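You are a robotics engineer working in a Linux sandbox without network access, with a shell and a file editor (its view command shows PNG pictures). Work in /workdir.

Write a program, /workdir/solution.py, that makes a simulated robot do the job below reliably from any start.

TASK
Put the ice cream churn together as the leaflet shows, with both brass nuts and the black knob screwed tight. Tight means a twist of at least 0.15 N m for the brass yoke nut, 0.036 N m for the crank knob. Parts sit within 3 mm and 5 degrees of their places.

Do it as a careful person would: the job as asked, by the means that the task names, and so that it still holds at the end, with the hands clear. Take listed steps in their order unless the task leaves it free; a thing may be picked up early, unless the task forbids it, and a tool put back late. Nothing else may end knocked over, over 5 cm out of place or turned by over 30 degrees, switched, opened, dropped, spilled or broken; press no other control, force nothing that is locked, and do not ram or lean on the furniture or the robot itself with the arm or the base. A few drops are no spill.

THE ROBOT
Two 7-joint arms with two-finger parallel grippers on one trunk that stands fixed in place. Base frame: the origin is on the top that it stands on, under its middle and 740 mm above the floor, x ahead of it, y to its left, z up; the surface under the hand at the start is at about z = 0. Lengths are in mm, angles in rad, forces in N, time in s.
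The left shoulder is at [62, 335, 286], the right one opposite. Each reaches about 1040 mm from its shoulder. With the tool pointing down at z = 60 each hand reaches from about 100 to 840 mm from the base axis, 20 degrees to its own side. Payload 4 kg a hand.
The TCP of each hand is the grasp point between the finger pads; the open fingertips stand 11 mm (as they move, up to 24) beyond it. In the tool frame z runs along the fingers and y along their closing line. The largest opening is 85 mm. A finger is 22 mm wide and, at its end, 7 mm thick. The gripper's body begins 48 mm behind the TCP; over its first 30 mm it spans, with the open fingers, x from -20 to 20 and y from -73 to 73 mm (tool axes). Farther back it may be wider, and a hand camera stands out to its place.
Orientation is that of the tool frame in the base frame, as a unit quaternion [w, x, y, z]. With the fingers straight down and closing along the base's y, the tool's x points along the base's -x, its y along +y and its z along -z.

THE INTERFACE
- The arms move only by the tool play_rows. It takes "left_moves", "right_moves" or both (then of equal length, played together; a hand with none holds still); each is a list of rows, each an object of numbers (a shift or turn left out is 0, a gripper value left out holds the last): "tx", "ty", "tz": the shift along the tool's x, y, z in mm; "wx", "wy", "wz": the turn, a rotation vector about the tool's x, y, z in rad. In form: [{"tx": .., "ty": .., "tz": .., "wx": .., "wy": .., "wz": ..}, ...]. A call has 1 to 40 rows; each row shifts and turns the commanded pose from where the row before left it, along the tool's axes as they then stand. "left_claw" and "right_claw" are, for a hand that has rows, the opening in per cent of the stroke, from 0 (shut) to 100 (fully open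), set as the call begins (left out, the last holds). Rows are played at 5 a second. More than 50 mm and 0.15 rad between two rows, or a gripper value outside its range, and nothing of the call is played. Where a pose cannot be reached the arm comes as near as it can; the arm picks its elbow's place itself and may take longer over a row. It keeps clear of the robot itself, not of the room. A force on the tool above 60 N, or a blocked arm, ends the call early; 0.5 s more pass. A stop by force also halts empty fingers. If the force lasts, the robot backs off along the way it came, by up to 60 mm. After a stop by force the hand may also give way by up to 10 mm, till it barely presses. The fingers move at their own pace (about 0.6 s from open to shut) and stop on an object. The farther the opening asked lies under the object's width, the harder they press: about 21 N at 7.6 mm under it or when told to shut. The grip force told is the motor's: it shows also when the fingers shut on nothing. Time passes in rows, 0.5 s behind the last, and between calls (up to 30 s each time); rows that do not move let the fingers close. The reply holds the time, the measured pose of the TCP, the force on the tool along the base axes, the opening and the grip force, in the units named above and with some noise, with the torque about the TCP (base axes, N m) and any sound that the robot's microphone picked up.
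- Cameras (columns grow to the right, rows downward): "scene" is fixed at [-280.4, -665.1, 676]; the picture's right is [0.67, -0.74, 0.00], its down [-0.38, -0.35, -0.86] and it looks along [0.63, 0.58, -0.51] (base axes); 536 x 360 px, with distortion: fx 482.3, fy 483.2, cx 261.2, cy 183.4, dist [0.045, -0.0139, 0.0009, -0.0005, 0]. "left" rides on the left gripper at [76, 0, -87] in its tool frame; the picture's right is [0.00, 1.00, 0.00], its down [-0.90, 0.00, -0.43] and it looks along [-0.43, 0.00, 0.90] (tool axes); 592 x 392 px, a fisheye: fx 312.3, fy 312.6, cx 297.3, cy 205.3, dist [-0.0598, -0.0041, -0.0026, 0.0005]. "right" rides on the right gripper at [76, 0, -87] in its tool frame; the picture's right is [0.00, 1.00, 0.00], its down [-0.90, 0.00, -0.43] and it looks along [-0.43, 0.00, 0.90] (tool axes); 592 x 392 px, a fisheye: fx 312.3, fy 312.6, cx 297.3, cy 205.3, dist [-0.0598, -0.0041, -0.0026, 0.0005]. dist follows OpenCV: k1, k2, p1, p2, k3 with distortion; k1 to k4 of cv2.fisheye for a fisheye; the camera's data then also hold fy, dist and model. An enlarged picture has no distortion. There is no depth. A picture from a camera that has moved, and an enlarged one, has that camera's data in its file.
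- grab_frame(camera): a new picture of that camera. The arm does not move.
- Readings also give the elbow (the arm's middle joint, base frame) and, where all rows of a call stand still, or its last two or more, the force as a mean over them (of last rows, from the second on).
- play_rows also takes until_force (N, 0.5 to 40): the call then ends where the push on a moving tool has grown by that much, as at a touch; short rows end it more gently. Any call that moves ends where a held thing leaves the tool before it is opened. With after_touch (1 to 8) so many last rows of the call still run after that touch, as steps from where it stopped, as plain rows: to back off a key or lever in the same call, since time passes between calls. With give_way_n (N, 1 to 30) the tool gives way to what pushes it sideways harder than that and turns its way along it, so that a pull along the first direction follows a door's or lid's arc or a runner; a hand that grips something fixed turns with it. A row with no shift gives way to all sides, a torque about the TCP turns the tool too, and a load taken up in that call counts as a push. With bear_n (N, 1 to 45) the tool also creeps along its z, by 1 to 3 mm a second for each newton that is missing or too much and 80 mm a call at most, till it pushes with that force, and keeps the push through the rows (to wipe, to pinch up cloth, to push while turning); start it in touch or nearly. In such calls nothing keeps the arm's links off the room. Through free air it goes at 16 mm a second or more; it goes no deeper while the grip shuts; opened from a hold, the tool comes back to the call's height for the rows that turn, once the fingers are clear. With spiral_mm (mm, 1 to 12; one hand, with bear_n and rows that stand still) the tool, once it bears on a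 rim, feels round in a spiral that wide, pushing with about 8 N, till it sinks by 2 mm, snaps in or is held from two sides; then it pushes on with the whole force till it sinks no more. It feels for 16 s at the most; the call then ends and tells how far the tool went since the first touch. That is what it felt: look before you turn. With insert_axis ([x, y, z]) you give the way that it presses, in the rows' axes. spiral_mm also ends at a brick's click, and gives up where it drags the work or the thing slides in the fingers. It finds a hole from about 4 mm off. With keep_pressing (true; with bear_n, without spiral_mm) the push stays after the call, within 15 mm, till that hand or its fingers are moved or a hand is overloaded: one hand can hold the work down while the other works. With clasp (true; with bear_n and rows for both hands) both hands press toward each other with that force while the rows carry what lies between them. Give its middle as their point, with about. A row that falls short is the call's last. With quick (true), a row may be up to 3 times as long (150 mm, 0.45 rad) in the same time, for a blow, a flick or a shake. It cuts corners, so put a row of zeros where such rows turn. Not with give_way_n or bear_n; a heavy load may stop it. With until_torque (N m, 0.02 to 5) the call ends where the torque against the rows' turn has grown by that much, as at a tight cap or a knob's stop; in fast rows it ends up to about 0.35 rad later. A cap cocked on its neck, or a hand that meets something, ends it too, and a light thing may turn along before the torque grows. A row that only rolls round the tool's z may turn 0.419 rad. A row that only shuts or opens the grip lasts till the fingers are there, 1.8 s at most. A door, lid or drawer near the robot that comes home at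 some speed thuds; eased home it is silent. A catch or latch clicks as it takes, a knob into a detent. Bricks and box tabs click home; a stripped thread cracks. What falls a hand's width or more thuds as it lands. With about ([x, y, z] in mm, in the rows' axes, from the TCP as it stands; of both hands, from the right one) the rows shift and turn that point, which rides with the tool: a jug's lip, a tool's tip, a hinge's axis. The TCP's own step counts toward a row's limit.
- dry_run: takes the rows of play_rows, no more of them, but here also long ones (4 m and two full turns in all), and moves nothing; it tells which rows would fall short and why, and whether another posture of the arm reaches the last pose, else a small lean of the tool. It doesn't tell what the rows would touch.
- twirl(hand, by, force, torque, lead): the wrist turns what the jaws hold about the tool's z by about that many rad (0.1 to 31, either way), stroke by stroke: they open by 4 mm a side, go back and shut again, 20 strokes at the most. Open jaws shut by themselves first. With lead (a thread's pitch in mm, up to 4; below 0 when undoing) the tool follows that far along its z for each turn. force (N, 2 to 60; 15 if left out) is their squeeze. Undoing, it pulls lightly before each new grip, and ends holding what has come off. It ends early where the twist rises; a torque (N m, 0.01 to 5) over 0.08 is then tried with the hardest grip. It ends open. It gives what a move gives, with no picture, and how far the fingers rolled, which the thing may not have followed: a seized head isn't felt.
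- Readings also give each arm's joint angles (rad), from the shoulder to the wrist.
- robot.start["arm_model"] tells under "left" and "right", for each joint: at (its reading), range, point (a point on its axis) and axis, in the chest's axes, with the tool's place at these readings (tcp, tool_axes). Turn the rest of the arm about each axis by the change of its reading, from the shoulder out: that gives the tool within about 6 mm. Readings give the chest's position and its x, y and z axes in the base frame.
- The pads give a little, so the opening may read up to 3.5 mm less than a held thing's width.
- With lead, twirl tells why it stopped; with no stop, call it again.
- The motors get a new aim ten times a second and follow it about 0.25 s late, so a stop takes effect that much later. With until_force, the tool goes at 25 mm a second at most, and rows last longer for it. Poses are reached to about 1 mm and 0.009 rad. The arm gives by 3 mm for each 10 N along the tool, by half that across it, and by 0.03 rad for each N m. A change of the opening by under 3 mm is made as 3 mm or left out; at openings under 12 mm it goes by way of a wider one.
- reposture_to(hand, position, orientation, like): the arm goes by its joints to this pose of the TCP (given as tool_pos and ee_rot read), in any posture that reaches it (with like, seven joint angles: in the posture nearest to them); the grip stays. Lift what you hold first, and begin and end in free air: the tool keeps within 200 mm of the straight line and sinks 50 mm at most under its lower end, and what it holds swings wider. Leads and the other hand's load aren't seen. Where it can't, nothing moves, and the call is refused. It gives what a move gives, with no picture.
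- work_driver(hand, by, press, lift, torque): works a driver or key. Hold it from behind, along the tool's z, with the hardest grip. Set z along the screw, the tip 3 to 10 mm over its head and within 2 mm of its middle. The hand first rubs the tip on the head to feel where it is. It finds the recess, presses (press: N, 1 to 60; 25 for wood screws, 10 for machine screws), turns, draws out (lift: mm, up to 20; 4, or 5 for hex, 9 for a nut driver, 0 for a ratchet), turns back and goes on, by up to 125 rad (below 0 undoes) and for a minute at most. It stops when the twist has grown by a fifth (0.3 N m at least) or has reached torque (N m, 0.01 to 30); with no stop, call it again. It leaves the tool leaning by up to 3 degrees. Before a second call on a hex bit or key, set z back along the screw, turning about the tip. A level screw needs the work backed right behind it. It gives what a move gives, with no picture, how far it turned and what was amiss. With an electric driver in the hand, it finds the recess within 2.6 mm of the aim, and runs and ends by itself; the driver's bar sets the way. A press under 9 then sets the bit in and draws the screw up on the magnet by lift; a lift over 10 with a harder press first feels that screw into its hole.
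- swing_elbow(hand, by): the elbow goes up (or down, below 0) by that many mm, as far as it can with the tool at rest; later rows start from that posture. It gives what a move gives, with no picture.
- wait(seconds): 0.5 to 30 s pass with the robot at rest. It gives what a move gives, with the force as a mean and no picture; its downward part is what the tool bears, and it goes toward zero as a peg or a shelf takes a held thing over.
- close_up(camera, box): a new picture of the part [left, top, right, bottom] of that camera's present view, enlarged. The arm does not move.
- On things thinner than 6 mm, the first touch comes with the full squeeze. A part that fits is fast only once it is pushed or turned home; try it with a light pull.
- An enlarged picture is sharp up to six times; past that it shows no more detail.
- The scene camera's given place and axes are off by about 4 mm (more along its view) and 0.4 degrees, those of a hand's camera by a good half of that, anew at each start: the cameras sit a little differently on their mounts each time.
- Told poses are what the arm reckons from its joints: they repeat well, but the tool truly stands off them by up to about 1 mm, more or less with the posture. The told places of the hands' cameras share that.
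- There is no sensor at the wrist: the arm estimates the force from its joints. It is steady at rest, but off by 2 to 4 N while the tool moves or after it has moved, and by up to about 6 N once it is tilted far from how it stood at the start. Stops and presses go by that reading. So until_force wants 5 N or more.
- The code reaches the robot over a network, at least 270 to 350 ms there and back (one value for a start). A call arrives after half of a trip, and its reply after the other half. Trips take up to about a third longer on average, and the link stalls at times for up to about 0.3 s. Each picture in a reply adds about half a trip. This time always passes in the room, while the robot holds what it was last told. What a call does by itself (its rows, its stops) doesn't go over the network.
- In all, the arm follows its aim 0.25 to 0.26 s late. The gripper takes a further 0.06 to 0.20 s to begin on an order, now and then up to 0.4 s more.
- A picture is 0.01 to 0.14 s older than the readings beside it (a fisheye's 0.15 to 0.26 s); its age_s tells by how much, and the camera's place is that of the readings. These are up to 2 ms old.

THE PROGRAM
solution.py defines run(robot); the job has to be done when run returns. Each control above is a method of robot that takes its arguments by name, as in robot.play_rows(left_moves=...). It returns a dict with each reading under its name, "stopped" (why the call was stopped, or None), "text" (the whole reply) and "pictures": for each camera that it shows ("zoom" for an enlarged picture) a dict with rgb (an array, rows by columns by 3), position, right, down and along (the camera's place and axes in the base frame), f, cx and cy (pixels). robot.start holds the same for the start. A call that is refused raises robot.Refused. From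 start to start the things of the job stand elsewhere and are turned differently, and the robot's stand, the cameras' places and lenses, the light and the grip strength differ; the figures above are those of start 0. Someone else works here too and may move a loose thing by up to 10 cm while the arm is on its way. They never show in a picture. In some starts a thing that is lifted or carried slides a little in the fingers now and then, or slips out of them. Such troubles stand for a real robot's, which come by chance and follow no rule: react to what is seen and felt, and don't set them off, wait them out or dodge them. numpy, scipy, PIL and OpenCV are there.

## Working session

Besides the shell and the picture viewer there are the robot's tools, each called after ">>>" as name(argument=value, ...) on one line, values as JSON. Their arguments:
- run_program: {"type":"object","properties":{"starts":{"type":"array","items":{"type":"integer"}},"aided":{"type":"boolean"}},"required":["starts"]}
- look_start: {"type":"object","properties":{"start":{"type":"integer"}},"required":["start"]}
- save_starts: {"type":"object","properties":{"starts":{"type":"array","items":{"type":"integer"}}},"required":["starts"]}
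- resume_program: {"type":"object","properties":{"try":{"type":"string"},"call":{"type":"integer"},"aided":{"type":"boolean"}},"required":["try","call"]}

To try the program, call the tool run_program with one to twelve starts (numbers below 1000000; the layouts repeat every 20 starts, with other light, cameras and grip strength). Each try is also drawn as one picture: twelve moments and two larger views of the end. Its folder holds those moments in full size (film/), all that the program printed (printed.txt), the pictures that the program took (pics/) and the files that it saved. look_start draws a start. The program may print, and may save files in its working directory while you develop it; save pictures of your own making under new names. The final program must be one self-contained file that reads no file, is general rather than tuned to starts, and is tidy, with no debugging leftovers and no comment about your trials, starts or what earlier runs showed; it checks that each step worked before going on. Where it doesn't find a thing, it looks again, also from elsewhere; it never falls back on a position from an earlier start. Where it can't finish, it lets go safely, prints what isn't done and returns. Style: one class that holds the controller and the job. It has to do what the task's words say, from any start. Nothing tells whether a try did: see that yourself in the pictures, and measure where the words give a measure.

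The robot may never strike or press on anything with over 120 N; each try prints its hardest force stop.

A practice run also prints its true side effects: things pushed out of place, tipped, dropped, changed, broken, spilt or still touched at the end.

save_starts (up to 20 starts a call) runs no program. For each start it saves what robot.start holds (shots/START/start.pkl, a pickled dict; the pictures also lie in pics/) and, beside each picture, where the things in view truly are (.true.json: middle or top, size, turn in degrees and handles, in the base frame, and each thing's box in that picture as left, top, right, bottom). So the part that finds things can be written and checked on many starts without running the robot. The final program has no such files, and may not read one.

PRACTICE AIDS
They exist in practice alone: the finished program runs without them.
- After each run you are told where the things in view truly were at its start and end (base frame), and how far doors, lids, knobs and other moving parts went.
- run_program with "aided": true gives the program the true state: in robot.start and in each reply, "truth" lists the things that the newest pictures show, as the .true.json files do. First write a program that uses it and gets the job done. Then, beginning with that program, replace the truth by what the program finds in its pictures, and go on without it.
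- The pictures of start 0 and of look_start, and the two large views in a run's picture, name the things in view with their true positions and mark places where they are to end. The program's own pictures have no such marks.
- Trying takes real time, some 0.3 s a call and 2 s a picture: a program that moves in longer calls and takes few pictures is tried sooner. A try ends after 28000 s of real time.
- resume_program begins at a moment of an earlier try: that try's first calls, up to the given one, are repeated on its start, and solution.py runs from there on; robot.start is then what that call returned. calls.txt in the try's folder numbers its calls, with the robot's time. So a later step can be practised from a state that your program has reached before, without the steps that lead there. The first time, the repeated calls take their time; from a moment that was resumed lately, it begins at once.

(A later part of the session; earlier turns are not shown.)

```bash
cd /workdir; sed -n 292,610p src/f_job.py
```

```text
        self.things["leaflet"].pose = None
        self.take_stock(views, list(self.things)[1:])

    def loose_things(self):
        return [name for name in self.things if name not in self.mounted and not (self.load and self.load.name == name)]

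    def note(self, name, pose):
        """Notes a thing's pose. What is mounted goes along with a pail that has moved."""
        item = self.things[name]
        if name == "pail":
            old = pose if item.pose is None else item.pose
            pose = upright(pose[:3, 3] * (1, 1, 0), heading(old) + wrap(heading(pose) - heading(old), np.pi))
            step = pose @ inverse(old)
            if norm(pose[:3, 3] - old[:3, 3]) + 90 * abs(heading(step)) > 3:
                for part in self.mounted:
                    self.things[part].pose = step @ self.things[part].pose
        item.pose = pose

    def still_there(self, name, views):
        """Whether the views leave no doubt that a thing is where it was, or hardly show that place."""
        item, others = self.things[name], self.others(name)
        views = [view for view in views if in_picture(view, project(view, apply(item.pose, [item.body.centre])), 30)[0]
                 and len(visible_edges(item.body, item.pose, view, others)) > 25]
        if len(views) < 2:
            return True
        if name == "pail":
            return self.follow_pail(item.pose, views)
        return best_fit(item.body, [item.pose], views, (0.05, 0.05, 0.1, 3, 3, 2) if item.grips else LEVEL_DOUBT,
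                        others)[1] > 0.3

    def follow_pail(self, start, views):
        """Notes the pail's pose if it is near this start; its lugs, or the yoke on them, tell its heading."""
        pail, yoke = self.things["pail"], self.things["yoke"].body
        loose = self.others("pail", *self.mounted)
        starts = [start, *(shift(8 * compass(angle * DEG)) @ start for angle in range(0, 360, 60))]
        pose = best_fit(pail.body, starts, views, LEVEL_DOUBT, loose)[0]
        if "yoke" in self.mounted:
            starts = [pose @ upright(Z * LUG_TOP, spin * DEG) for spin in range(0, 180, 3)]
            scores = np.array([agreement(yoke, seat, views, loose, 1.5)[0] for seat in starts])
            seat = best_fit(yoke, [starts[0], starts[scores.argmax()]], views, LEVEL_DOUBT, loose)[0]
            pose = upright(pose[:3, 3], heading(seat))
        else:
            pose = fit(pail.body, with_lugs(pose, views), views, LEVEL_DOUBT, loose)
        mounted = [(self.things[name].body, pose @ inverse(pail.pose) @ self.things[name].pose, 0.5)
                   for name in self.mounted]
        found = agreement(pail.body, pose, views, loose + mounted)[0] > 0.36
        if found:
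            self.note("pail", pose)
        return found

    def take_stock(self, views, names):
        """Searches the views for those of the things that are not where they were. Gives these."""
        gone = [name for name in names if self.things[name].pose is None or not self.still_there(name, views)]
        volume = edge_volume(views) if gone else None
        for name in set(gone) - {"pail"}:
            self.things[name].pose = None
        for name in gone:
            item, others = self.things[name], self.others(name, *(self.mounted if name == "pail" else ()))
            if name in BOARDS:
                others += [(item.body, pose, 0.5) for pose in self.boards()]
            pose, score = search(volume, views, item, others, self.boards() if item.grips else ())
            if score > 0.48:
                self.note(name, pose)
                if name == "pail":
                    self.follow_pail(pose, views)
        return gone

    def look_round(self, name):
        """Close and wide views of a thing from three sides."""
        item, others = self.things[name], self.others(name)
        centre, close, wide = apply(item.pose, item.body.centre), [], []
        top = centre + Z * (apply(item.pose, item.body.corners)[:, 2].max() - centre[2])
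        for side in (90, 180, 270, 0, 135, 315, 225, 45):
            eye = centre + 75 * compass(side * DEG) + Z * max(345 - centre[2], 2.2 * item.body.radius)
            if any(hidden(body.solids, apply(inverse(pose), [top]), apply(inverse(pose), eye), 0)[0]
                   for body, pose, _ in others if name not in self.mounted):
                continue
            if hand := self.face(eye, centre):
                close.append(self.picture(hand, centre, item.body.radius + 12))
                wide.append(self.picture(hand, centre, settle=False))
            if len(close) == 3:
                break
        return close, wide

    def inspect(self, name):
        """Measures a thing's pose from close by, and sees whether its neighbours are still there.
        Tells whether it was where it was thought to be."""
        close, wide = self.look_round(name)
        if len(close) < 2:
            self.rule_out(name)
            return False
        neighbours = [other for other in self.loose_things() if other != name and self.things[other].pose is not None
                      and (other == "pail" or self.things[other].grips)]
        if not all([self.still_there(other, wide) for other in neighbours]):
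            self.take_stock(self.survey(), self.loose_things())
            return False
        if name in self.mounted:
            self.anchor(close, wide)
        pose, score = self.measure(name, close)
        if score > 0.38:
            self.note(name, pose)
            if name == "can" and name not in self.mounted:
                self.find_mouth(close)
            return True
        self.rule_out(name)
        self.take_stock(wide, [name])
        return False

    def anchor(self, close, wide):
        """Corrects each close view's pose by where the wide view taken with it shows the pail."""
        pail = self.things["pail"]
        for near, far in zip(close, wide):
            seen = fit(pail.body, pail.pose, [far], (0.01, 0.01, 0.01, 2, 2, 2), self.others("pail"))
            near.pose = pail.pose @ inverse(seen) @ near.pose

    def rule_out(self, name):
        item = self.things[name]
        item.ruled_out, item.pose = [item.pose, *item.ruled_out[:1]], None
        self.mounted.discard(name)

    def find_mouth(self, views):
        """Tells the can's ends apart: their outlines are alike, but the closed one looks plain."""
        can, others = self.things["can"], self.others("can")
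        disc = np.vstack([circle(radius, 108, sides=24) for radius in (6, 12, 17, 21)])
        ways = sorted((can.pose, can.pose @ turn(X * np.pi, 54 * Z)), key=lambda pose: pose[0, 2] - 3 * pose[2, 2])
        for pose, other in (ways, ways[::-1]):
            if pose[2, 2] < 0.8:
                end = apply(pose, 108 * Z)
                hand = self.face(end + 220 * pose[:3, 2] + 300 * Z, end)
                views = [self.picture(hand, end, 80)] if hand else []
            seen = [fit(can.body, pose, [view], (0.01, 0.01, 0.01, 2, 2, 1), others) for view in views]
            contrasts = [contrast(view, apply(where, disc), others) for view, where in zip(views, seen)]
            if any(contrasts):
                can.pose = pose if max(contrasts) > 0.14 else other
                return

    def measure(self, name, views):
        """A part's pose in the views and how well it fits them; level if that fits as well."""
        item, others = self.things[name], self.others(name)
        starts = [item.pose]
        if name == "crank" and item.pose[2, 3] > LUG_TOP:
            starts = [item.pose @ turn(Z * spin * DEG) for spin in range(0, 360, 15)]
        elif name in SCREWED_DOWN and item.pose[2, 3] > LUG_TOP:
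            starts += [shift(0, 0, z - item.pose[2, 3]) @ item.pose for z in (SCREWED_DOWN[name], SEATS[name][0])]
        pose, score = best_fit(item.body, starts, views, (0.15, 0.15, 0.15, 4, 4, 4), others)
        if abs(pose[2, 2]) > 0.97:
            level = turn(swing_between(pose[:3, 2], Z * pose[2, 2]), apply(pose, item.body.centre)) @ pose
            level = fit(item.body, level, views, (0.002, 0.002, 0.1, 3, 3, 3), others)
            if agreement(item.body, level, views, others)[0] > score - 0.02:
                pose = level
        foot = apply(pose, item.body.corners)[:, 2].min()
        floor = BOARD_TOP if foot > BOARD_TOP / 2 + 1 else 0
        if abs(foot - floor) < 4 and name not in self.mounted:
            pose = shift(0, 0, floor - foot) @ pose
        return pose, score

    def locate(self, name):
        """Makes sure where a part is, searching the table and its place on the churn if need be."""
        item, try_seat = self.things[name], name in self.offered
        for attempt in range(5):
            if item.pose is None and try_seat and attempt:
                item.pose, try_seat = self.seat(name)[0], False
            elif item.pose is None:
                self.take_stock(self.survey(), self.loose_things())
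            if item.pose is not None and self.inspect(name):
                item.ruled_out = []
                return
        raise RuntimeError(f"the {name} is not to be found")

    def look_in_hand(self):
        """Measures how the load sits in the fingers. Gives how far it is from what was thought, in mm."""
        load, body = self.load, self.things[self.load.name].body
        before = self.tool(load.hand) @ load.held
        view = self.picture(load.hand, apply(before, body.centre), body.radius + 8)
        tool, others = self.tool(load.hand), self.others()
        before = tool @ load.held
        closing, axis = tool[:3, 1], before[:3, 2]
        across = unit(np.cross(closing, axis))
        pads = frame(across, closing, np.cross(across, closing), apply(tool, Z * (fingertip(load.site.width) - 8)))
        middle = apply(before, body.centre)
        best = fit(body, before, [view], doubt_about(pads, (0.015, 0.04, 0.1, 2, 0.4, 2), middle), others, FINE)
        best_score = agreement(body, best, [view], others)[0] + 0.04
        doubt = doubt_about(pads, (0.08, 0.08, 0.1, 2, 0.6, 2), middle)
        slides = [(cant, pitch, 0, 0, 0) for cant, pitch in product((0, -0.2, 0.2), (0, -0.15, 0.15, -0.3, 0.3))]
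        slides += [(0, 0, 0, x, z) for x, z in product((0, -4, 4), (-8, -4, 3))]
        slides += [(0, 0, spin, 0, 0) for spin in (-0.2, 0.2)]
        for *angles, x, z in slides:
            start = pads @ shift(x, 0, z) @ turn(angles) @ inverse(pads) @ before
            pose = fit(body, start, [view], doubt, others, FINE)
            score = agreement(body, pose, [view], others)[0]
            if score > best_score:
                best, best_score = pose, score
        load.held = inverse(tool) @ best
        return norm(apply(best, body.corners) - apply(before, body.corners)).max()

    # ------------------------------------------------------------ taking and putting

    def pick(self, name):
        """Takes hold of a part. Tells whether it can be mounted in that grip."""
        item = self.things[name]
        for hand in HANDS:
            if np.abs(self.joints(hand)[:6:2]).max() > 2:
                self.park(hand)
        plan = self.reach_first(self.pick_plans(name))
        if plan is None:
            raise RuntimeError(f"no hand can get at the {name}")
        hand, others = plan.hand, self.others(name)
        view = self.picture(hand, apply(item.pose, item.body.centre), item.body.radius + 8)
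        pose = fit(item.body, item.pose, [view], (0.01, 0.01, 0.05, 2, 2, 0.4), others)
        if agreement(item.body, pose, [view], others)[0] < 0.3:
            raise RuntimeError(f"the {name} is no longer where it was")
        self.move(hand, pose @ plan.grasp.tool @ shift(0, 0, -RUN_UP + 8))
        self.feel_down(hand, pose @ plan.grasp.tool)
        self.set_fingers(hand, 0)
        if not -4.5 < self.opening(hand) - plan.grasp.site.width < 3:
            self.let_go(hand, plan.opening)
            raise RuntimeError(f"the fingers did not shut on the {name} as they should")
        self.load = Record(hand=hand, name=name, site=plan.grasp.site, held=inverse(plan.grasp.tool), origin=pose)
        item.pose = None
        self.mounted.discard(name)
        return plan.direct

    def pick_plans(self, name):
        item, scene = self.things[name], self.scene(name)
        sides, options, seat_costs = list(approaches(item)), [], {}
        for hand in HANDS if sides else ():
            for side, effort in zip(sides, self.effort(hand, [side.tool for side in sides])):
                cost = side.cost + effort + 5 * sum(angle_between(side.tool, tool) < 0.2 for tool in item.dead_ends)
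                options.append((cost + 9, Record(hand=hand, side=side, direct=False)))
                if side.site.last and abs(side.pitch) < 31 * DEG:
                    options.append((cost + 4 * abs(side.pitch), Record(hand=hand, side=side, direct=True)))

        def further_cost(plan):
            grasp = plan.grasp = plan.side.grasp = plan.side.grasp or best_grasp(scene, item, plan.side)
            if grasp.cost == np.inf:
                return np.inf
            tool, held = item.pose @ grasp.tool, inverse(grasp.tool)
            plan.goal, plan.then, plan.opening = tool @ shift(0, 0, -RUN_UP), [tool], grasp.opening
            if not ways_out(scene, self.arms[plan.hand], tool, grasp.site.width, self.cargo(name, held))[1]:
                return np.inf
            if not plan.direct:
                return grasp.cost + min((cost for cost, pose in set_down_poses(item.body, held)
                                         if lowest(pose @ grasp.tool, grasp.site.width) > 2), default=np.inf)
            key = plan.hand, (grasp.tool if grasp.site.ways else grasp.place).tobytes()
            if key not in seat_costs:
                seat_costs[key] = next(self.seat_plans(plan.hand, name, grasp.site, held, scene), (np.inf,))[0]
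            return grasp.cost + seat_costs[key]

        return cheapest_first(options, further_cost)

    def let_go(self, hand, opening):
        """Opens the fingers and draws them back."""
        if self.carries(hand):
            self.things[self.load.name].pose = self.tool(hand) @ self.load.held
            self.load = None
        self.set_fingers(hand, opening)
        self.move(hand, self.tool(hand) @ shift(0, 0, -RUN_UP), step=20)

    def set_down(self):
        """Stands the load on a free spot, upright if this grip allows, so that it can be taken anew."""
        load, item, scene = self.load, self.things[self.load.name], self.scene()
        hand, opening = load.hand, load.site.width + SPARE
        spots = np.array(list(product(range(220, 461, 40), range(-440, 481, 40), (0.0,))))
        footprint = np.vstack([circle(radius, 0, sides=12) for radius in (1, 16, min(item.body.radius, 50) + 5)])
        floors = ground(scene.boards, spots[:, None] + footprint)
        room = cKDTree(scene.cloud[:, :2]).query(spots[:, :2])[0]
        free = (np.ptp(floors, axis=1) == 0) & (room > 60)
        options = []

        def plan_for(tool):
            leaving = tool @ shift(0, 0, -RUN_UP)
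            return Record(hand=hand, goal=shift(0, 0, 25) @ tool, then=[tool, leaving], opening=None)

        for cost, pose in set_down_poses(item.body, load.held):
            for spot, floor, gap in zip(spots[free], floors[free, 0], room[free]):
                spot = spot + Z * floor
                again = min(strain(arm, [pointing_down(spot + 40 * Z, np.pi)])[0] for arm in self.arms.values())
                tools = [upright(spot, yaw * DEG) @ pose @ inverse(load.held) for yaw in range(0, 360, 30)]
                handy = max(0, 130 - gap) / 40 + again + norm(spot[:2] - self.tool(hand)[:2, 3]) / 400
                efforts = self.effort(hand, tools)
                options += [(cost + handy + effort, plan_for(tool)) for tool, effort in zip(tools, efforts)]
        cargo = self.cargo(load.name, load.held)
        plans = cheapest_first(options, lambda plan: crowding(min(
            clearance(scene, plan.goal, opening, cargo), least_room(scene, plan.then, opening)) - 10))
        plan = self.reach_first(plans, 24) or self.reach_first([(0, plan_for(load.origin @ inverse(load.held)))])
        if plan is None:
            if abs(self.load_height() - load.origin[2, 3]) < 4:
                item.dead_ends.append(self.tool(hand))
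                self.let_go(hand, opening)
            raise RuntimeError(f"there is no place to put the {load.name} down")
        wanted = plan.then[0] @ load.held
        self.look_in_hand()
        tool = wanted @ inverse(load.held)
        self.move(hand, shift(0, 0, 15) @ tool)
        self.move(hand, shift(0, 0, -6) @ tool, until_force=5)
        self.let_go(hand, opening)
        item.pose = wanted

    def seat(self, name):
        """The pose in which a part goes in, and the turns about its axis that do as well."""
        pail, height = self.things["pail"].pose, SEATS[name][0]
        turns = np.arange(0, 360, {"yoke": 180, "crank": 90}.get(name, 15)) * DEG
        if name in NUTS:
            return pail @ shift(self.stud_sides[name] * STUD_X, 0, height), turns
        if name in ("can", "yoke"):
            return pail @ shift(0, 0, height), turns
        support = self.things["can" if name in ("dasher", "cover") else "dasher"].pose
        place = apply(support, Z * (108 if name in ("dasher", "cover") else DASHER_TOP - 8))
        return upright((*place[:2], height), heading(support)), turns

    def seat_plans(self, hand, name, site, held, scene):
        seat, turns = self.seat(name)
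        tools = [seat @ turn(Z * angle) @ inverse(held) for angle in turns]
        hover = shift(0, 0, SEATS[name][1] + 20 - SEATS[name][0])
        costs = self.effort(hand, tools) + strain(self.arms[hand], [hover @ tool for tool in tools])
        cargo, opening = self.cargo(name, held), site.width + SPARE
        options = [(cost, Record(hand=hand, goal=hover @ tool, opening=None, turn=angle,
                                 then=[hover @ tool @ shift(0, 45, 0), hover @ tool @ shift(0, -45, 0), tool]))
                   for cost, tool, angle in zip(costs, tools, turns)]
```

```bash
cd /workdir; cat src/a_geom.py src/b_parts.py
```

```text
"""Puts the ice cream churn together: can, dasher, cover, yoke, nuts, crank, knob.

Every part is known by its shape. The hand cameras find it by matching that shape's edges, on the
table, in the fingers and on the churn. Poses are 4 x 4 matrices, in mm and rad.
"""
import heapq
from functools import cache
from itertools import product
from types import SimpleNamespace as Record

import cv2
import numpy as np
from scipy.ndimage import maximum_filter
from scipy.spatial import ConvexHull, cKDTree
from scipy.spatial.transform import Rotation

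HANDS = ("left", "right")
X, Y, Z = np.eye(3)
DEG = np.pi / 180


# ---------------------------------------------------------------- poses

def shift(x, y=None, z=None):
    pose = np.eye(4)
    pose[:3, 3] = x if y is None else (x, y, z)
    return pose


def turn(vector, about=(0, 0, 0)):
    pose = np.eye(4)
    pose[:3, :3] = Rotation.from_rotvec(vector).as_matrix()
    pose[:3, 3] = about - pose[:3, :3] @ about
    return pose


def frame(x, y, z, origin):
    pose = np.eye(4)
    pose[:3] = np.c_[x, y, z, origin]
    return pose


def inverse(pose):
    back = np.eye(4)
    back[:3, :3] = pose[:3, :3].T
    back[:3, 3] = -pose[:3, :3].T @ pose[:3, 3]
    return back


def apply(pose, points):
    return np.asarray(points, float) @ pose[:3, :3].T + pose[:3, 3]


def rotvec(pose):
    return Rotation.from_matrix(pose[:3, :3]).as_rotvec()


def norm(vectors):
    return np.linalg.norm(vectors, axis=-1)


def unit(vectors):
    return vectors / (norm(vectors)[..., None] + 1e-12)


def wrap(angle, period=2 * np.pi):
    return (angle + period / 2) % period - period / 2


def heading(pose):
    return np.arctan2(pose[1, 0], pose[0, 0])


def lean(pose):
    return np.arccos(np.clip(pose[2, 2], -1, 1))


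def angle_between(a, b):
    return np.arccos(np.clip((np.sum(a[:3, :3] * b[:3, :3]) - 1) / 2, -1, 1))


def swing_between(a, b):
    """The least turn that takes one direction into another, as a rotation vector."""
    return unit(np.cross(a, b)) * np.arctan2(norm(np.cross(a, b)), a @ b)


def compass(angle):
    return np.array([np.cos(angle), np.sin(angle), 0.0])


def upright(origin, yaw=0.0):
    return shift(origin) @ turn(Z * yaw)


def pointing_down(origin, yaw=0.0, pitch=0.0):
    """A tool pose: at yaw 0 the camera is on the robot's side; pitch raises the camera."""
    return upright(origin, yaw) @ turn(Y * (np.pi + pitch))


# ---------------------------------------------------------------- shapes

def solid(corners, creases=True, seen=True):
    """The convex hull of corners, with its edges as rows: two ends, two face normals, sharpness."""
    corners = np.asarray(corners, float)
    hull = ConvexHull(corners)
    faces = hull.equations
    edges = []
    for face, others in enumerate(hull.neighbors if seen else ()):
        for k, other in enumerate(others):
            flat = faces[face, :3] @ faces[other, :3]
            if other > face and flat < 0.99999:
                ends = corners[np.delete(hull.simplices[face], k)].ravel()
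                edges.append([*ends, *faces[face, :3], *faces[other, :3], creases and flat < 0.85])
    return Record(edges=edges, planes=np.unique(faces.round(4), axis=0),
                  triangles=corners[hull.simplices])


def block(xs, ys, zs, **options):
    return solid(list(product(xs, ys, zs)), **options)


def circle(radius, z, x=0.0, sides=40):
    angles = np.arange(sides) * 2 * np.pi / sides
    radius = radius / np.cos(np.pi / sides)
    return np.c_[x + radius * np.cos(angles), radius * np.sin(angles), np.full(sides, float(z))]


def lathe(profile, x=0.0, sides=40, **options):
    return solid(np.vstack([circle(r, z, x, sides) for r, z in profile]), **options)


def mark(corners, normal=Z):
    """A closed line on a face, such as the mouth of a hole."""
    corners = np.asarray(corners, float)
    edges = [[*a, *b, *normal, *normal, True] for a, b in zip(corners, np.roll(corners, -1, 0))]
    return Record(edges=edges, planes=None, triangles=np.zeros((0, 3, 3)))


def square(half, z):
    return [(half, half, z), (-half, half, z), (-half, -half, z), (half, -half, z)]


def shape(pieces, spacing=2.0, grain=5.0):
    """Joins solids and marks: samples along their edges, and a cloud of points on their faces."""
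    edges = np.array([edge for piece in pieces for edge in piece.edges], float).reshape(-1, 13)
    spans = edges[:, 3:6] - edges[:, :3]
    counts = np.ceil(norm(spans) / spacing).astype(int)
    row = np.repeat(np.arange(len(edges)), counts)
    along = (np.arange(len(row)) - np.repeat(np.cumsum(counts) - counts, counts) + 0.5) / counts[row]
    solids = [piece for piece in pieces if piece.planes is not None]
    triangles = np.vstack([piece.triangles for piece in solids])
    cloud = []
    for triangle in triangles:
        n = int(np.ceil(norm(triangle - np.roll(triangle, 1, 0)).max() / grain))
        i, j = np.triu_indices(n + 1)
        cloud.append(np.c_[i, j - i, n - j] @ triangle / n)
    cloud = np.vstack(cloud)
    cloud = cloud[np.unique(np.floor(cloud / grain), axis=0, return_index=True)[1]]
    corners = np.unique(triangles.reshape(-1, 3), axis=0)
    centre = (corners.min(0) + corners.max(0)) / 2
    return Record(points=edges[row, :3] + along[:, None] * spans[row], tangents=unit(spans)[row],
                  normals=edges[row, 6:12].reshape(-1, 2, 3), sharp=edges[row, 12] > 0,
                  lengths=(norm(spans) / counts)[row], solids=[bounded(piece) for piece in solids],
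                  cloud=cloud, corners=corners, centre=centre, radius=norm(corners - centre).max())


def bounded(piece):
    corners = piece.triangles.reshape(-1, 3)
    centre = (corners.min(0) + corners.max(0)) / 2
    return Record(planes=piece.planes, corners=np.unique(corners, axis=0), centre=centre,
                  radius=norm(corners - centre).max())


def hidden(solids, points, eye, margin):
    """Which points are hidden from the eye by the solids, each grown by margin."""
    rays = eye - points
    ways = unit(rays)
    result = np.zeros(len(points), bool)
    for body in solids:
        near = norm(np.cross(body.centre - points, ways)) < body.radius + abs(margin)
        near = np.flatnonzero(near & ~result)
        if len(near):
            outside = points[near] @ body.planes[:, :3].T + body.planes[:, 3] - margin
            rate = rays[near] @ body.planes[:, :3].T + 1e-9
            reach = -outside / rate
            enter = np.where(rate < 0, reach, 0).max(1)
            leave = np.where(rate > 0, reach, 1).min(1)
            result[near] = np.maximum(enter, 0) < np.minimum(leave, 1)
    return result


def fingertip(opening):
    """How far the fingertips stand beyond the TCP."""
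    return 23.6 - 57.2 + np.sqrt(57.2 ** 2 - (opening / 2 - 5.3) ** 2)


def hand_boxes(opening):
    """The hand as boxes (low corner, high corner) in the tool frame; y is mirrored. Pads first."""
    half, tip = opening / 2, fingertip(opening)
    return np.array([
        [(-11, half, tip - 38), (11, half + 7.5, tip)],
        [(-8, half + 7, tip - 40), (8, half + 14.5, tip - 6.5)],
        [(-18, half + 1, tip - 60), (18, half + 17, tip - 36.5)],
        [(-15, half + 10, tip - 70), (15, half + 35, tip - 43)],
        [(-20, 0, -96), (20, 62 + 0.16 * opening, -48)],
        [(-40, 0, -300), (40, 42, -92)],
        [(40, 0, -126), (100, 16, -84)],
        [(-54, 0, -122), (-40, 16, -84)],
        [(40, 0, -170), (74, 49, -142)],
        [(-60, 0, -370), (60, 65, -260)]], float)


# ---------------------------------------------------------------- pictures

def project(view, points):
    """Pixels of points given in the base frame."""
    x, y, z = ((points - view.pose[:3, 3]) @ view.pose[:3, :3]).T
    if view.fisheye is None:
        scale = 1 / np.maximum(z, 1.0)
    else:
        radius = np.hypot(x, y) + 1e-9
        angle = np.arctan2(radius, z)
        bent = np.minimum(angle, 1.2) ** 2
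        scale = angle * np.polyval([*view.fisheye[::-1], 1], bent) / radius
    return np.stack([x * scale, y * scale], -1) * view.focal + view.middle


def sample(image, pixels):
    pixels = pixels.astype(np.float32)
    return cv2.remap(image, pixels[..., 0], pixels[..., 1], cv2.INTER_LINEAR,
                     borderMode=cv2.BORDER_REPLICATE)


def in_picture(view, pixels, border=6):
    rows, columns = view.image.shape[:2]
    inside = (pixels > border).all(-1) & (pixels < (columns - border, rows - border)).all(-1)
    if view.fisheye is not None:
        inside &= norm(pixels - view.middle) < 0.92 * view.focal[0]
    return inside


# ---------------------------------------------------------------- the things

STUD_X, STUD_TOP, LUG_TOP = 88.1, 144.0, 124.0
FOOT, BAR_TOP, YOKE_TOP = 5.5, 26.6, 35.0
DASHER_TOP, CRANK_REACH, BOARD_TOP = 165.0, 56.1, 9.0
BOARDS, NUTS = ("first board", "second board"), ("first nut", "second nut")


def pail_shape():
    pieces = [mark(circle(radius, z, sides=60))
              for radius, z in ((74.1, 122), (65, 122), (40.1, 33.6), (36.9, 33.6), (63.7, 0))]
    for k in range(20):
        pieces.append(solid([(radius * np.cos(angle), radius * np.sin(angle), z)
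                             for angle in np.array([k - 0.02, k + 1.02]) * np.pi / 10
                             for radius, z in ((73.6, 122), (66.5, 122), (63.7, 0), (54, 0))], seen=False))
    pieces.append(lathe([(55, 0), (55, 13.5)], sides=16, seen=False))
    for side in (-1, 1):
        pieces += [block((side * 70.3, side * 100.9), (-12.8, 12.8), (109, LUG_TOP), creases=False),
                   lathe([(3, LUG_TOP), (3, 143), (2, STUD_TOP)], side * STUD_X, 24, creases=False)]
    return shape(pieces, 3.0)


def stud_shape():
    return shape([lathe([(3, LUG_TOP + FOOT), (3, 143), (2, STUD_TOP)], sides=24, creases=False)], 0.7)


def robot_shape(shoulders):
    """The robot's trunk and the arms' pillars, which hand and load have to keep clear of."""
    pieces = [lathe([(50, 0), (50, 70)], sides=12), block((-118, 86), (-34, 34), (70, 104)),
              solid(np.vstack([circle(20, 100, sides=12), circle(28, 600, -135, 12)]))]
    pieces += [solid(np.vstack([circle(58, z, sides=12) for z in (0, height + 60)]) + (x, y, 0))
               for x, y, height in shoulders]
    return shape(pieces, 500, 15)


def can_shape():
    return shape([lathe([(27.5, 0), (29, 1.5), (29, 108)]), mark(circle(27, 108))], 2.5)


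def shaft_pieces(start):
    return [lathe([(4.45, start), (4.45, 140.6), (3.5, 141.6)], sides=24, creases=False),
            block((-2.9, 2.9), (-2.9, 2.9), (141.6, 153.2)),
            lathe([(2.5, 153.2), (2.5, 164), (1.6, DASHER_TOP)], sides=24, creases=False)]


def dasher_shape():
    pieces = shaft_pieces(0)
    for side in (-1, 1):
        bars = [((side * 18.1, side * 24.65), (-1.8, 1.8), (2.3, 84.9))]
        bars += [((side * 4, side * 18.1), (-1.4, 1.4), z) for z in ((0, 6.6), (38.5, 45.8), (77.7, 84.5))]
        for out, across, z in bars:
            pieces += [block(out, across, z, creases=False), block(across, out, z, creases=False)]
    return shape(pieces, 1.2, 4.0)


def cover_shape():
    return shape([lathe([(23.5, 0), (25.7, 3), (25.7, 5.9)], creases=False),
                  lathe([(29.6, 5.9), (29.6, 8.9), (12, 12.9)]), lathe([(12, 12.9), (12, 24)]),
                  mark(circle(5.25, 24, sides=24)), mark(circle(5.25, 0, sides=24), -Z)], 2.0, 3.0)


def yoke_shape():
    pieces = [lathe([(25.85, 20.9), (25.85, 31.8), (10, YOKE_TOP)], creases=False),
              mark(circle(5.05, YOKE_TOP, sides=24))]
    for side in (-1, 1):
        pieces += [block((side * 69.9, side * 101), (-14, 14), (0, FOOT)),
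                   block((side * 63.3, side * 69.9), (-14, 14), (0, 24.6), creases=False),
                   block((side * 15, side * 69.6), (-14, 14), (19, BAR_TOP)),
                   mark(circle(3.95, FOOT, side * STUD_X, 24))]
    return shape(pieces, 2.5, 4.0)


def nut_shape():
    return shape([lathe([(12, 4.4), (13.7, 6.3), (13.7, 14.2), (12, 17)], creases=False),
                  lathe([(7.4, 0), (7.4, 4.4)], sides=24), mark(circle(12, 17)),
                  mark(circle(3.35, 17, sides=24)), mark(circle(3.35, 0, sides=24), -Z)], 1.5, 3.0)


def crank_shape():
    handle = [(5.5, 6.9), (8.9, 14.4), (10.3, 32.3), (7.45, 40.8), (6.2, 42)]
    return shape([lathe([(11.7, 0), (11.7, 12.2)]), block((10, 66), (-5.4, 5.4), (0, 6.9)),
                  lathe(handle, CRANK_REACH, 24, creases=False),
                  mark(square(3.17, 12.2)), mark(square(3.17, 0), -Z)], 1.5, 3.0)


def knob_shape():
    head = [(11.6, 15), (12.8, 16.6), (12.8, 24.5), (11.7, 26.4), (6, 29)]
    return shape([lathe([(8.8, 0), (8.8, 15)], sides=32), lathe(head, sides=32, creases=False),
                  mark(circle(2.8, 0, sides=24), -Z)], 1.5, 3.0)


def board_shape():
    return shape([block((-110, 110), (-100, 100), (0, BOARD_TOP))], 6.0, 6.0)


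def leaflet_shape():
    slope = np.array([0.5, 0, 0.866])
    face = np.cross(Y, -slope)
    pieces = [solid([s * slope + y * Y + x * X for s in (0, 305) for y in (-210, 210) for x in (0, 4)]),
              block((4, 193), (-210, 210), (0, 4), seen=False),
              solid([(x, y, z) for x, z in ((20, 0), (150, 0), (150, 240)) for y in (-150, 150)], seen=False)]
    for low, high, width in ((4, 93, 203), (93, 182, 101.5), (182, 271, 101.5), (93, 271, 203), (4, 271, 0.1)):
        corners = ((low, -width), (low, width), (high, width), (high, -width))
        pieces.append(mark([s * slope + y * Y + 0.3 * face for s, y in corners], face))
    return shape(pieces, 8.0, 8.0)


def rounded(half_x, half_y, radius, z):
    ring = circle(radius, z, sides=28) @ turn(Z * np.pi / 28)[:3, :3]
    return ring + np.sign(ring) * (half_x - radius, half_y - radius, 0)


def basket_shape():
    laundry = np.vstack([rounded(90, 75, 40, 45), rounded(50, 45, 40, 110)])
    return shape([solid(np.vstack([rounded(117, 97, 24, 0), rounded(122.5, 102.5, 28, 45)])),
                  mark(rounded(119, 99, 25, 45)), solid(laundry, seen=False)], 6.0, 5.0)


def thing(body, period, rests=((0, 0),), grips=(), colour=None):
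    """period: the turn after which it looks the same, 0 if round. rests: its tilts and rolls on
    the table. grips: where the fingers may hold it. Angles in degrees."""
    poses = []
    for (tilt, roll), ground in product(rests, (0, BOARD_TOP) if grips else (0,)):
        poses.append(resting(body, turn(Y * tilt * DEG) @ turn(Z * roll * DEG), ground))
    return Record(body=body, period=period * DEG, rests=poses, grips=grips, colour=colour,
                  pose=None, ruled_out=[], dead_ends=[])


def grip(width, low, high, x=0.0, ways=None, last=True):
    """A round stretch from low to high along a part's z. ways: the closing directions allowed,
    if not all. last: whether the part can be mounted in this grip."""
    return Record(width=width, low=low, high=high, x=x, ways=ways, last=last)


def resting(body, pose, ground=0.0):
    """The pose shifted so that the shape's middle is over the origin and its foot on the ground."""
    middle = apply(pose, body.centre)
    return shift(-middle[0], -middle[1], ground - apply(pose, body.corners)[:, 2].min()) @ pose


def catalogue():
    """All things on the table, in the order in which they are looked for."""
    leaning = ((0, 0), (90, 45), (90, 0), (40, 0), (40, 45), (60, 0), (60, 45))
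    askew = [(15, roll) for roll in range(0, 360, 60)]
    things = {"pail": thing(pail_shape(), 180), "leaflet": thing(leaflet_shape(), 360),
              "basket": thing(basket_shape(), 180)}
    things.update({name: thing(board_shape(), 180) for name in BOARDS})
    things.update(
        yoke=thing(yoke_shape(), 180, ((0, 0), (180, 0), (65, 90), (14, 90)),
                   [grip(49.5, 20.9, 31.8, ways=(90, 270))]),
        can=thing(can_shape(), 0, ((0, 0), (90, 0)), [grip(58, 76, 108), grip(58, 4, 76, last=False)]),
        dasher=thing(dasher_shape(), 90, leaning, [
            grip(8.9, 120, 141), grip(8.9, 98, 120, last=False),
            grip(49.3, 10, 80, ways=(0, 90, 180, 270), last=False),
            grip(37.4, 10, 80, ways=(45, 135, 225, 315), last=False)]),
        cover=thing(cover_shape(), 0, ((0, 0), (180, 0), (14, 0), (139, 0)), [grip(24, 12.9, 24)]),
        crank=thing(crank_shape(), 360, ((0, 0), (90, 90), (90, -90), *askew),
                    [grip(23.6, 0, 12.2, ways=(90, 270)), grip(20, 16, 36, CRANK_REACH, last=False)]),
        knob=thing(knob_shape(), 0, ((0, 0), (180, 0), (78, 0), (98, 0)), [grip(25.6, 16.6, 24.5)], "black"))
    for name in NUTS:
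        things[name] = thing(nut_shape(), 0, ((0, 0), (180, 0), (40, 0), (90, 0)), [grip(27.2, 6.3, 14.2)], "brass")
    return things
```

```bash
cd /workdir; cat src/c_fit.py src/cs_search.py
```

```text
# ---------------------------------------------------------------- fitting a shape to pictures

def visible_edges(body, pose, view, blockers=()):
    """Indices of the edge samples of a shape at this pose that the view should show."""
    eye = apply(inverse(pose), view.pose[:3, 3])
    front = np.einsum("nkj,nj->nk", body.normals, eye - body.points) > 0
    index = np.flatnonzero((front[:, 0] != front[:, 1]) | (body.sharp & front[:, 0]))
    index = index[in_picture(view, project(view, apply(pose, body.points[index])))]
    index = index[~hidden(body.solids, body.points[index], eye, -0.15)]
    for other, where, margin in (*blockers, *view.blockers):
        back = inverse(where)
        points = apply(back @ pose, body.points[index])
        index = index[~hidden(other.solids, points, apply(back, view.pose[:3, 3]), margin)]
    return index


def match_edges(body, pose, view, index, reach):
    """For each edge sample, the picture's best edge within about reach mm across it.

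    Gives the sample, the direction in which it should move, by how much, how clear the edge is
    (0 to 1), and the size of a pixel there.
    """
    points = apply(pose, body.points[index])
    pixels = project(view, points)
    slopes = np.stack([project(view, points + 0.1 * axis) - pixels for axis in (X, Y, Z)], -1) / 0.1
    along = np.einsum("nij,nj->ni", slopes, body.tangents[index] @ pose[:3, :3].T)
    across = unit(along)[:, ::-1] * (1, -1)
    ways = np.einsum("ni,nij->nj", across, slopes)
    pixel = 1 / norm(ways)
    spread = np.maximum(reach / pixel, 1.2)
    steps = np.arange(-(half := int(min(2.5 * spread.max(), 60)) + 2), half + 1)
    grid = pixels[:, None] + steps[:, None] * across[:, None]
    aside = 1.5 * unit(along)[:, None]
    before, middle, after = (sample(view.image, grid + k * aside) for k in (-1, 0, 1))
    rise = norm(np.gradient(before + middle + after, axis=1)) / 3
    sideways = norm(after - before) / 3
    clear = rise ** 2 / (rise ** 2 + 4 * sideways ** 2 + view.noise ** 2)
    peak = (rise >= np.roll(rise, 1, 1)) & (rise > np.roll(rise, -1, 1))
    peak[:, [0, -1]] = False
    merit = peak * clear * rise ** 0.3 * np.exp(-0.5 * (steps / spread[:, None]) ** 2)
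    best = np.clip(merit.argmax(1), 1, len(steps) - 2)
    row = np.arange(len(index))
    a, b, c = (rise[row, best + k] for k in (-1, 0, 1))
    offset = steps[best] + np.clip((a - c) / (2 * (a - 2 * b + c) - 1e-6), -0.5, 0.5)
    return Record(points=points, ways=unit(ways), gap=offset * pixel, pixel=pixel,
                  clear=clear[row, best] * peak[row, best],
                  length=body.lengths[index] * norm(along) * pixel)


def edge_terms(found, centre, reach):
    """Least-squares rows of matched edges for a turn about centre and a shift, with weights."""
    rows = np.c_[np.cross(found.points - centre, found.ways), found.ways]
    slack = np.maximum(reach, 1.2 * found.pixel)
    weights = found.clear * found.length / (1 + (found.gap / slack) ** 2) ** 2
    return rows, weights * 12 / (found.length.sum() + 20) / (0.4 * slack) ** 2


def agreement(body, pose, views, blockers=(), slack=0.3):
    """The share of the shape's visible edges that the views show, and their length in mm."""
    shown = total = 0.0
    for view in views:
        index = visible_edges(body, pose, view, blockers)
        if len(index):
            found = match_edges(body, pose, view, index, slack)
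            close = np.exp(-0.5 * (found.gap / np.maximum(slack, found.pixel)) ** 2)
            shown += found.length @ (found.clear * close)
            total += found.length.sum()
    return shown / (total + 20), total


def fit(body, start, views, doubt, blockers=(), reaches=(3, 2, 1.2, 0.7, 0.4, 0.25), prior=None):
    """Refines a pose. doubt: how far it may be from the prior, as turns and shifts (6) or as the
    inverse of their covariance (6 x 6), in the base frame about the shape's middle."""
    pose, prior = start, start if prior is None else prior
    stiffness = np.diag(np.asarray(doubt, float) ** -2) if np.ndim(doubt) == 1 else doubt
    for k, reach in enumerate(reaches):
        if k % 2 == 0:
            seen = [(view, visible_edges(body, pose, view, blockers)) for view in views]
        for _ in range(2):
            centre = apply(pose, body.centre)
            away = np.r_[rotvec(pose @ inverse(prior)), centre - apply(prior, body.centre)]
            matrix, vector = stiffness.copy(), -stiffness @ away
            for view, index in seen:
                if len(index):
                    found = match_edges(body, pose, view, index, reach)
                    rows, weights = edge_terms(found, centre, reach)
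                    matrix += rows.T * weights @ rows
                    vector += rows.T * weights @ found.gap
            step = np.linalg.solve(matrix, vector)
            pose = shift(step[3:]) @ turn(step[:3], centre) @ pose
    return pose


def best_fit(body, starts, views, doubt, blockers):
    """The pose that fits best, refined from each of the starts, and its agreement."""
    poses = [fit(body, start, views, doubt, blockers) for start in starts]
    scores = [agreement(body, pose, views, blockers)[0] for pose in poses]
    return poses[np.argmax(scores)], max(scores)


def doubt_about(axes, doubts, centre):
    """For fit: doubts given as turns about and shifts along the axes of a pose."""
    back = axes[:3, :3].T
    lever = np.cross(axes[:3, 3] - centre, np.eye(3))
    change = np.block([[back, np.zeros((3, 3))], [back @ lever, back]])
    return change.T / np.square(doubts) @ change


def contrast(view, points, blockers):
    """How uneven the picture is at the points; 0 if most of them are hidden."""
    count = len(points)
    for body, pose, margin in (*blockers, *view.blockers):
        back = inverse(pose)
        points = points[~hidden(body.solids, apply(back, points), apply(back, view.pose[:3, 3]), margin + 4)]
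    if len(points) < count / 2:
        return 0.0
    shades = sample(view.image, project(view, points)[None]).mean(-1)
    return shades.std() / shades.mean()


def make_view(picture, pose, blockers=()):
    """A picture prepared for matching, taken from the camera pose given."""
    raw = picture["rgb"].astype(np.float32)
    image = cv2.GaussianBlur(raw, (0, 0), 0.9)
    grain = np.median(norm(np.gradient(image[::3], axis=1)[:, ::3]))
    fisheye = picture["dist"] if picture.get("model") == "fisheye" else None
    return Record(image=image, pose=pose, fisheye=fisheye, noise=float(np.clip(2.0 * grain, 1.5, 4)),
                  focal=np.array([picture["f"], picture.get("fy", picture["f"])]),
                  middle=np.array([picture["cx"], picture["cy"]]), blockers=list(blockers))


def told_pose(picture):
    axes = np.c_[picture["right"], picture["down"], picture["along"]]
    return frame(*Rotation.from_matrix(axes).as_matrix().T, picture["position"])


def calibrate(body, start, views):
    """Finds how a camera truly sits on its mount, and the pose of a thing that stands on the table,
    from views of that thing from all round."""
    pose, offset = start, np.eye(4)
    stiffness = np.diag(np.array([1e-3, 1e-3, 0.1, 10, 10, 0.1, 0.004, 0.004, 0.004, 2, 2, 3]) ** -2)
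    for reach in (4, 4, 3, 3, 2, 2, 1.2, 1.2, 0.7, 0.7, 0.5, 0.4, 0.4):
        away = np.r_[rotvec(pose @ inverse(start)), pose[:3, 3] - start[:3, 3], rotvec(offset), offset[:3, 3]]
        matrix, vector = stiffness.copy(), -stiffness @ away
        for view in views:
            view.pose = view.told @ offset
            found = match_edges(body, pose, view, visible_edges(body, pose, view), reach)
            rows, weights = edge_terms(found, pose[:3, 3], reach)
            axes, eye = view.pose[:3, :3], view.pose[:3, 3]
            rows = np.c_[rows, -np.cross(found.points - eye, found.ways) @ axes, -found.ways @ axes]
            matrix += 4 * rows.T * weights @ rows
            vector += 4 * rows.T * weights @ found.gap
        step = np.linalg.solve(matrix, vector)
        pose = shift(step[3:6]) @ turn(step[:3], pose[:3, 3]) @ pose
        offset = offset @ shift(step[9:]) @ turn(step[6:9])
    for view in views:
        view.pose = view.told @ offset
    return pose, offset


# ---------------------------------------------------------------- searching the table

CELL, LEVEL, WAYS = 2.0, 4.0, 8


def table_edges(view, half=320):
    """The view's edges laid on the table's plane round the camera, one map for each direction,
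    and a last map that tells how much each cell counts."""
    eye = view.pose[:3, 3]
    steps = np.arange(-half, half + 1.0)
    x, y = np.meshgrid(steps, steps, indexing="ij")
    points = np.stack([eye[0] + x, eye[1] + y, 0 * x], -1)
    pixels = project(view, points.reshape(-1, 3)).reshape(*x.shape, 2)
    flat = sample(view.image, pixels)
    dx, dy = np.gradient(flat, axis=(0, 1))
    double = ((dx + 1j * dy) ** 2).sum(-1)
    rise, angle = np.sqrt(np.abs(double)), np.angle(double) / 2
    here, across = np.stack([y, x], -1) + half, np.stack([np.sin(angle), np.cos(angle)], -1)
    ridge = (rise >= sample(rise, here + across)) & (rise >= sample(rise, here - across))
    clear = ridge * rise ** 2 / (rise ** 2 + view.noise ** 2)
    weight = np.exp(-(x ** 2 + y ** 2) / (0.45 * eye[2]) ** 2) * in_picture(view, pixels)
    for body, pose, _ in view.blockers:
        back = inverse(pose)
        free = ~hidden(body.solids, apply(back, points[::8, ::8].reshape(-1, 3)), apply(back, eye), 2)
        weight *= cv2.resize(free.reshape(x[::8, ::8].shape).astype(float), x.shape)
    maps = []
    for way in range(WAYS):
        fits = clear * np.maximum(np.cos(2 * (angle - way * np.pi / WAYS)), 0) ** 3
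        fits = cv2.GaussianBlur(cv2.dilate(fits.astype(np.float32), np.ones((3, 3))), (0, 0), 1.0)
        maps.append((fits - 0.8 * cv2.GaussianBlur(fits, (0, 0), 6)) * weight)
    return np.array([*maps, weight], np.float32)[:, ::2, ::2].copy()


def edge_volume(views, top=170):
    """Edge strength by height, direction and place: where the views agree there is a real edge."""
    eyes = np.array([view.pose[:3, 3] for view in views])
    low = eyes[:, :2].min(0) - 260
    rows, columns = np.ceil((eyes[:, :2].max(0) + 280 - low) / CELL).astype(int)
    maps = [table_edges(view) for view in views]
    levels = []
    for z in np.arange(0, top, LEVEL):
        total = np.zeros((WAYS + 1, rows, columns), np.float32)
        for eye, layers in zip(eyes, maps):
            scale = 1 - z / eye[2]
            row, column = (eye[:2] - low) / CELL - scale * (len(layers[0]) // 2)
            warp = np.array([[scale, 0, column], [0, scale, row]])
            total += [cv2.warpAffine(layer, warp, (columns, rows)) for layer in layers]
        levels.append((100 * total[:-1] / (total[-1] + 0.25)).astype(np.int8))
    return Record(levels=levels, low=low)


def template(body, pose, count=80):
    """Evenly spread samples of the level edges that a shape shows from above, and their normals' angles."""
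    eye = apply(inverse(pose), (0, 0, 700))
    front = np.einsum("nkj,nj->nk", body.normals, eye - body.points) > 0
    points, tangents = apply(pose, body.points), body.tangents @ pose[:3, :3].T
    shown = (front[:, 0] != front[:, 1]) | (body.sharp & front[:, 0])
    shown &= ~hidden(body.solids, body.points, eye, -0.15) & (points[:, 2] < 165)
    lengths = np.cumsum(shown * body.lengths * norm(tangents[:, :2]) ** 3)
    index = np.searchsorted(lengths, (np.arange(count) + 0.5) / count * lengths[-1])
    return points[index], np.arctan2(-tangents[index, 0], tangents[index, 1])


def proposals(volume, item, count):
    """The likeliest (strength, pose) of a thing on the table: its rests, turned and shifted all over."""
    rows, columns = volume.levels[0].shape[1:]
    found = []
    for rest in item.rests:
        points, angles = template(item.body, rest)
        levels = np.clip(np.round(points[:, 2] / LEVEL).astype(int), 0, len(volume.levels) - 1)
        sweep = item.period if abs(rest[2, 2]) > 0.999 else 2 * np.pi
        turns = max(1, int(sweep * min(norm(points[:, :2]).max(), 200) / 4))
        best, best_yaw = np.zeros((rows, columns), np.int16), np.zeros((rows, columns), np.float32)
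        for yaw in np.linspace(0, sweep, turns, endpoint=False):
            cells = np.round(apply(turn(Z * yaw), points)[:, :2] / CELL).astype(int)
            ways = np.round((angles + yaw) / np.pi * WAYS).astype(int) % WAYS
            score = np.zeros_like(best)
            for level, way, (i, j) in zip(levels, ways, cells):
                layer = volume.levels[level][way, max(i, 0):rows + min(i, 0), max(j, 0):columns + min(j, 0)]
                score[max(-i, 0):rows - max(i, 0), max(-j, 0):columns - max(j, 0)] += layer
            best_yaw[score > best] = yaw
            np.maximum(best, score, out=best)
        for i, j in zip(*np.nonzero((best == maximum_filter(best, 9)) & (best > best.max() * 0.4))):
            place = volume.low + np.array([i, j]) * CELL
            found.append((best[i, j] / 100 / len(points), upright((*place, 0), best_yaw[i, j]) @ rest))
    return sorted(found, key=lambda entry: -entry[0])[:count]


def overlap(body, pose, others):
    """The share of a shape's surface that lies in or on other shapes."""
    points = apply(pose, body.cloud[::len(body.cloud) // 150 + 1])
    inside = np.zeros(len(points), bool)
    for other, where, _ in others:
        if norm(apply(where, other.centre) - apply(pose, body.centre)) < other.radius + body.radius:
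            local = apply(inverse(where), points)
            for piece in other.solids:
                inside |= (local @ piece.planes[:, :3].T + piece.planes[:, 3]).max(1) < 1.5
    return inside.mean()


def alike(body, pose, other):
    """Whether a shape lies in about the same place and the same way up at both poses."""
    return norm(apply(pose, body.centre) - apply(other, body.centre)) < 8 and pose[:3, 2] @ other[:3, 2] > 0.9


def colour_of(body, pose, views):
    """Tells "black" if the middle of a thing is far darker than the rest, "brass" if it lacks blue."""
    points = apply(pose, 0.3 * body.centre + 0.7 * body.cloud[::len(body.cloud) // 60 + 1])
    shades = [np.median(sample(view.image, project(view, points)[None])[0], axis=0)
              / np.median(view.image[::9, ::9].max(-1)) for view in views]
    red, _, blue = np.transpose(shades)
    return "black" if np.median(red) < 0.45 else "brass" if (blue / red).min() < 0.42 else None


def with_lugs(pose, views):
    """A pose of the pail, turned if the views show its red lugs elsewhere."""
    lugs = [(x, y, LUG_TOP) for x in (-97, -79, 79, 97) for y in range(-12, 13, 3)]
    poses = [pose @ turn(Z * spin * DEG) for spin in range(180)]
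    points = np.array([apply(turned, lugs) for turned in poses])
    redness = np.zeros(len(poses))
    for view in views:
        pixels = project(view, points.reshape(-1, 3)).reshape(len(poses), -1, 2)
        red, green, _ = np.moveaxis(sample(view.image, pixels), -1, 0)
        redness += (in_picture(view, pixels) & (red > 1.6 * green + 10)).mean(1)
    return poses[redness.argmax()] if redness.max() > 1.3 * redness[0] + 0.3 else pose


def search(volume, views, item, others, boards, tries=14):
    """The pose of a thing that the views bear out best, clear of the others, and how well they do."""
    body = item.body
    doubt = (0.15, 0.15, 0.15, 4, 4, 5) if item.grips else (0.002, 0.002, 0.1, 3, 3, 0.5)
    best, best_score = None, 0.0
    for strength, pose in proposals(volume, item, 300):
        if tries == 0 or overlap(body, pose, others) > 0.3 or any(alike(body, pose, p) for p in item.ruled_out):
            continue
        tries -= 1
        middle = apply(pose, body.centre)
        near = sorted(views, key=lambda view: norm(view.pose[:2, 3] - middle[:2]))
        near = [view for view in near if len(visible_edges(body, pose, view, others)) > 12]
        near = near[:4 if item.grips else 6]
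        if len(near) < 2:
            continue
        pose = fit(body, pose, near, doubt, others)
        corners = apply(pose, body.corners)
        foot = (corners[:, 2] - ground(boards, corners, -4)).min()
        score = (strength + agreement(body, pose, near, others)[0]) * (overlap(body, pose, others) < 0.3)
        score *= 1 if -5 < foot < 14 else 0.5
        if item.colour and colour_of(body, pose, near) != item.colour:
            score *= 0.7
        if score > best_score:
            best, best_score = pose, score
    return best, best_score
```

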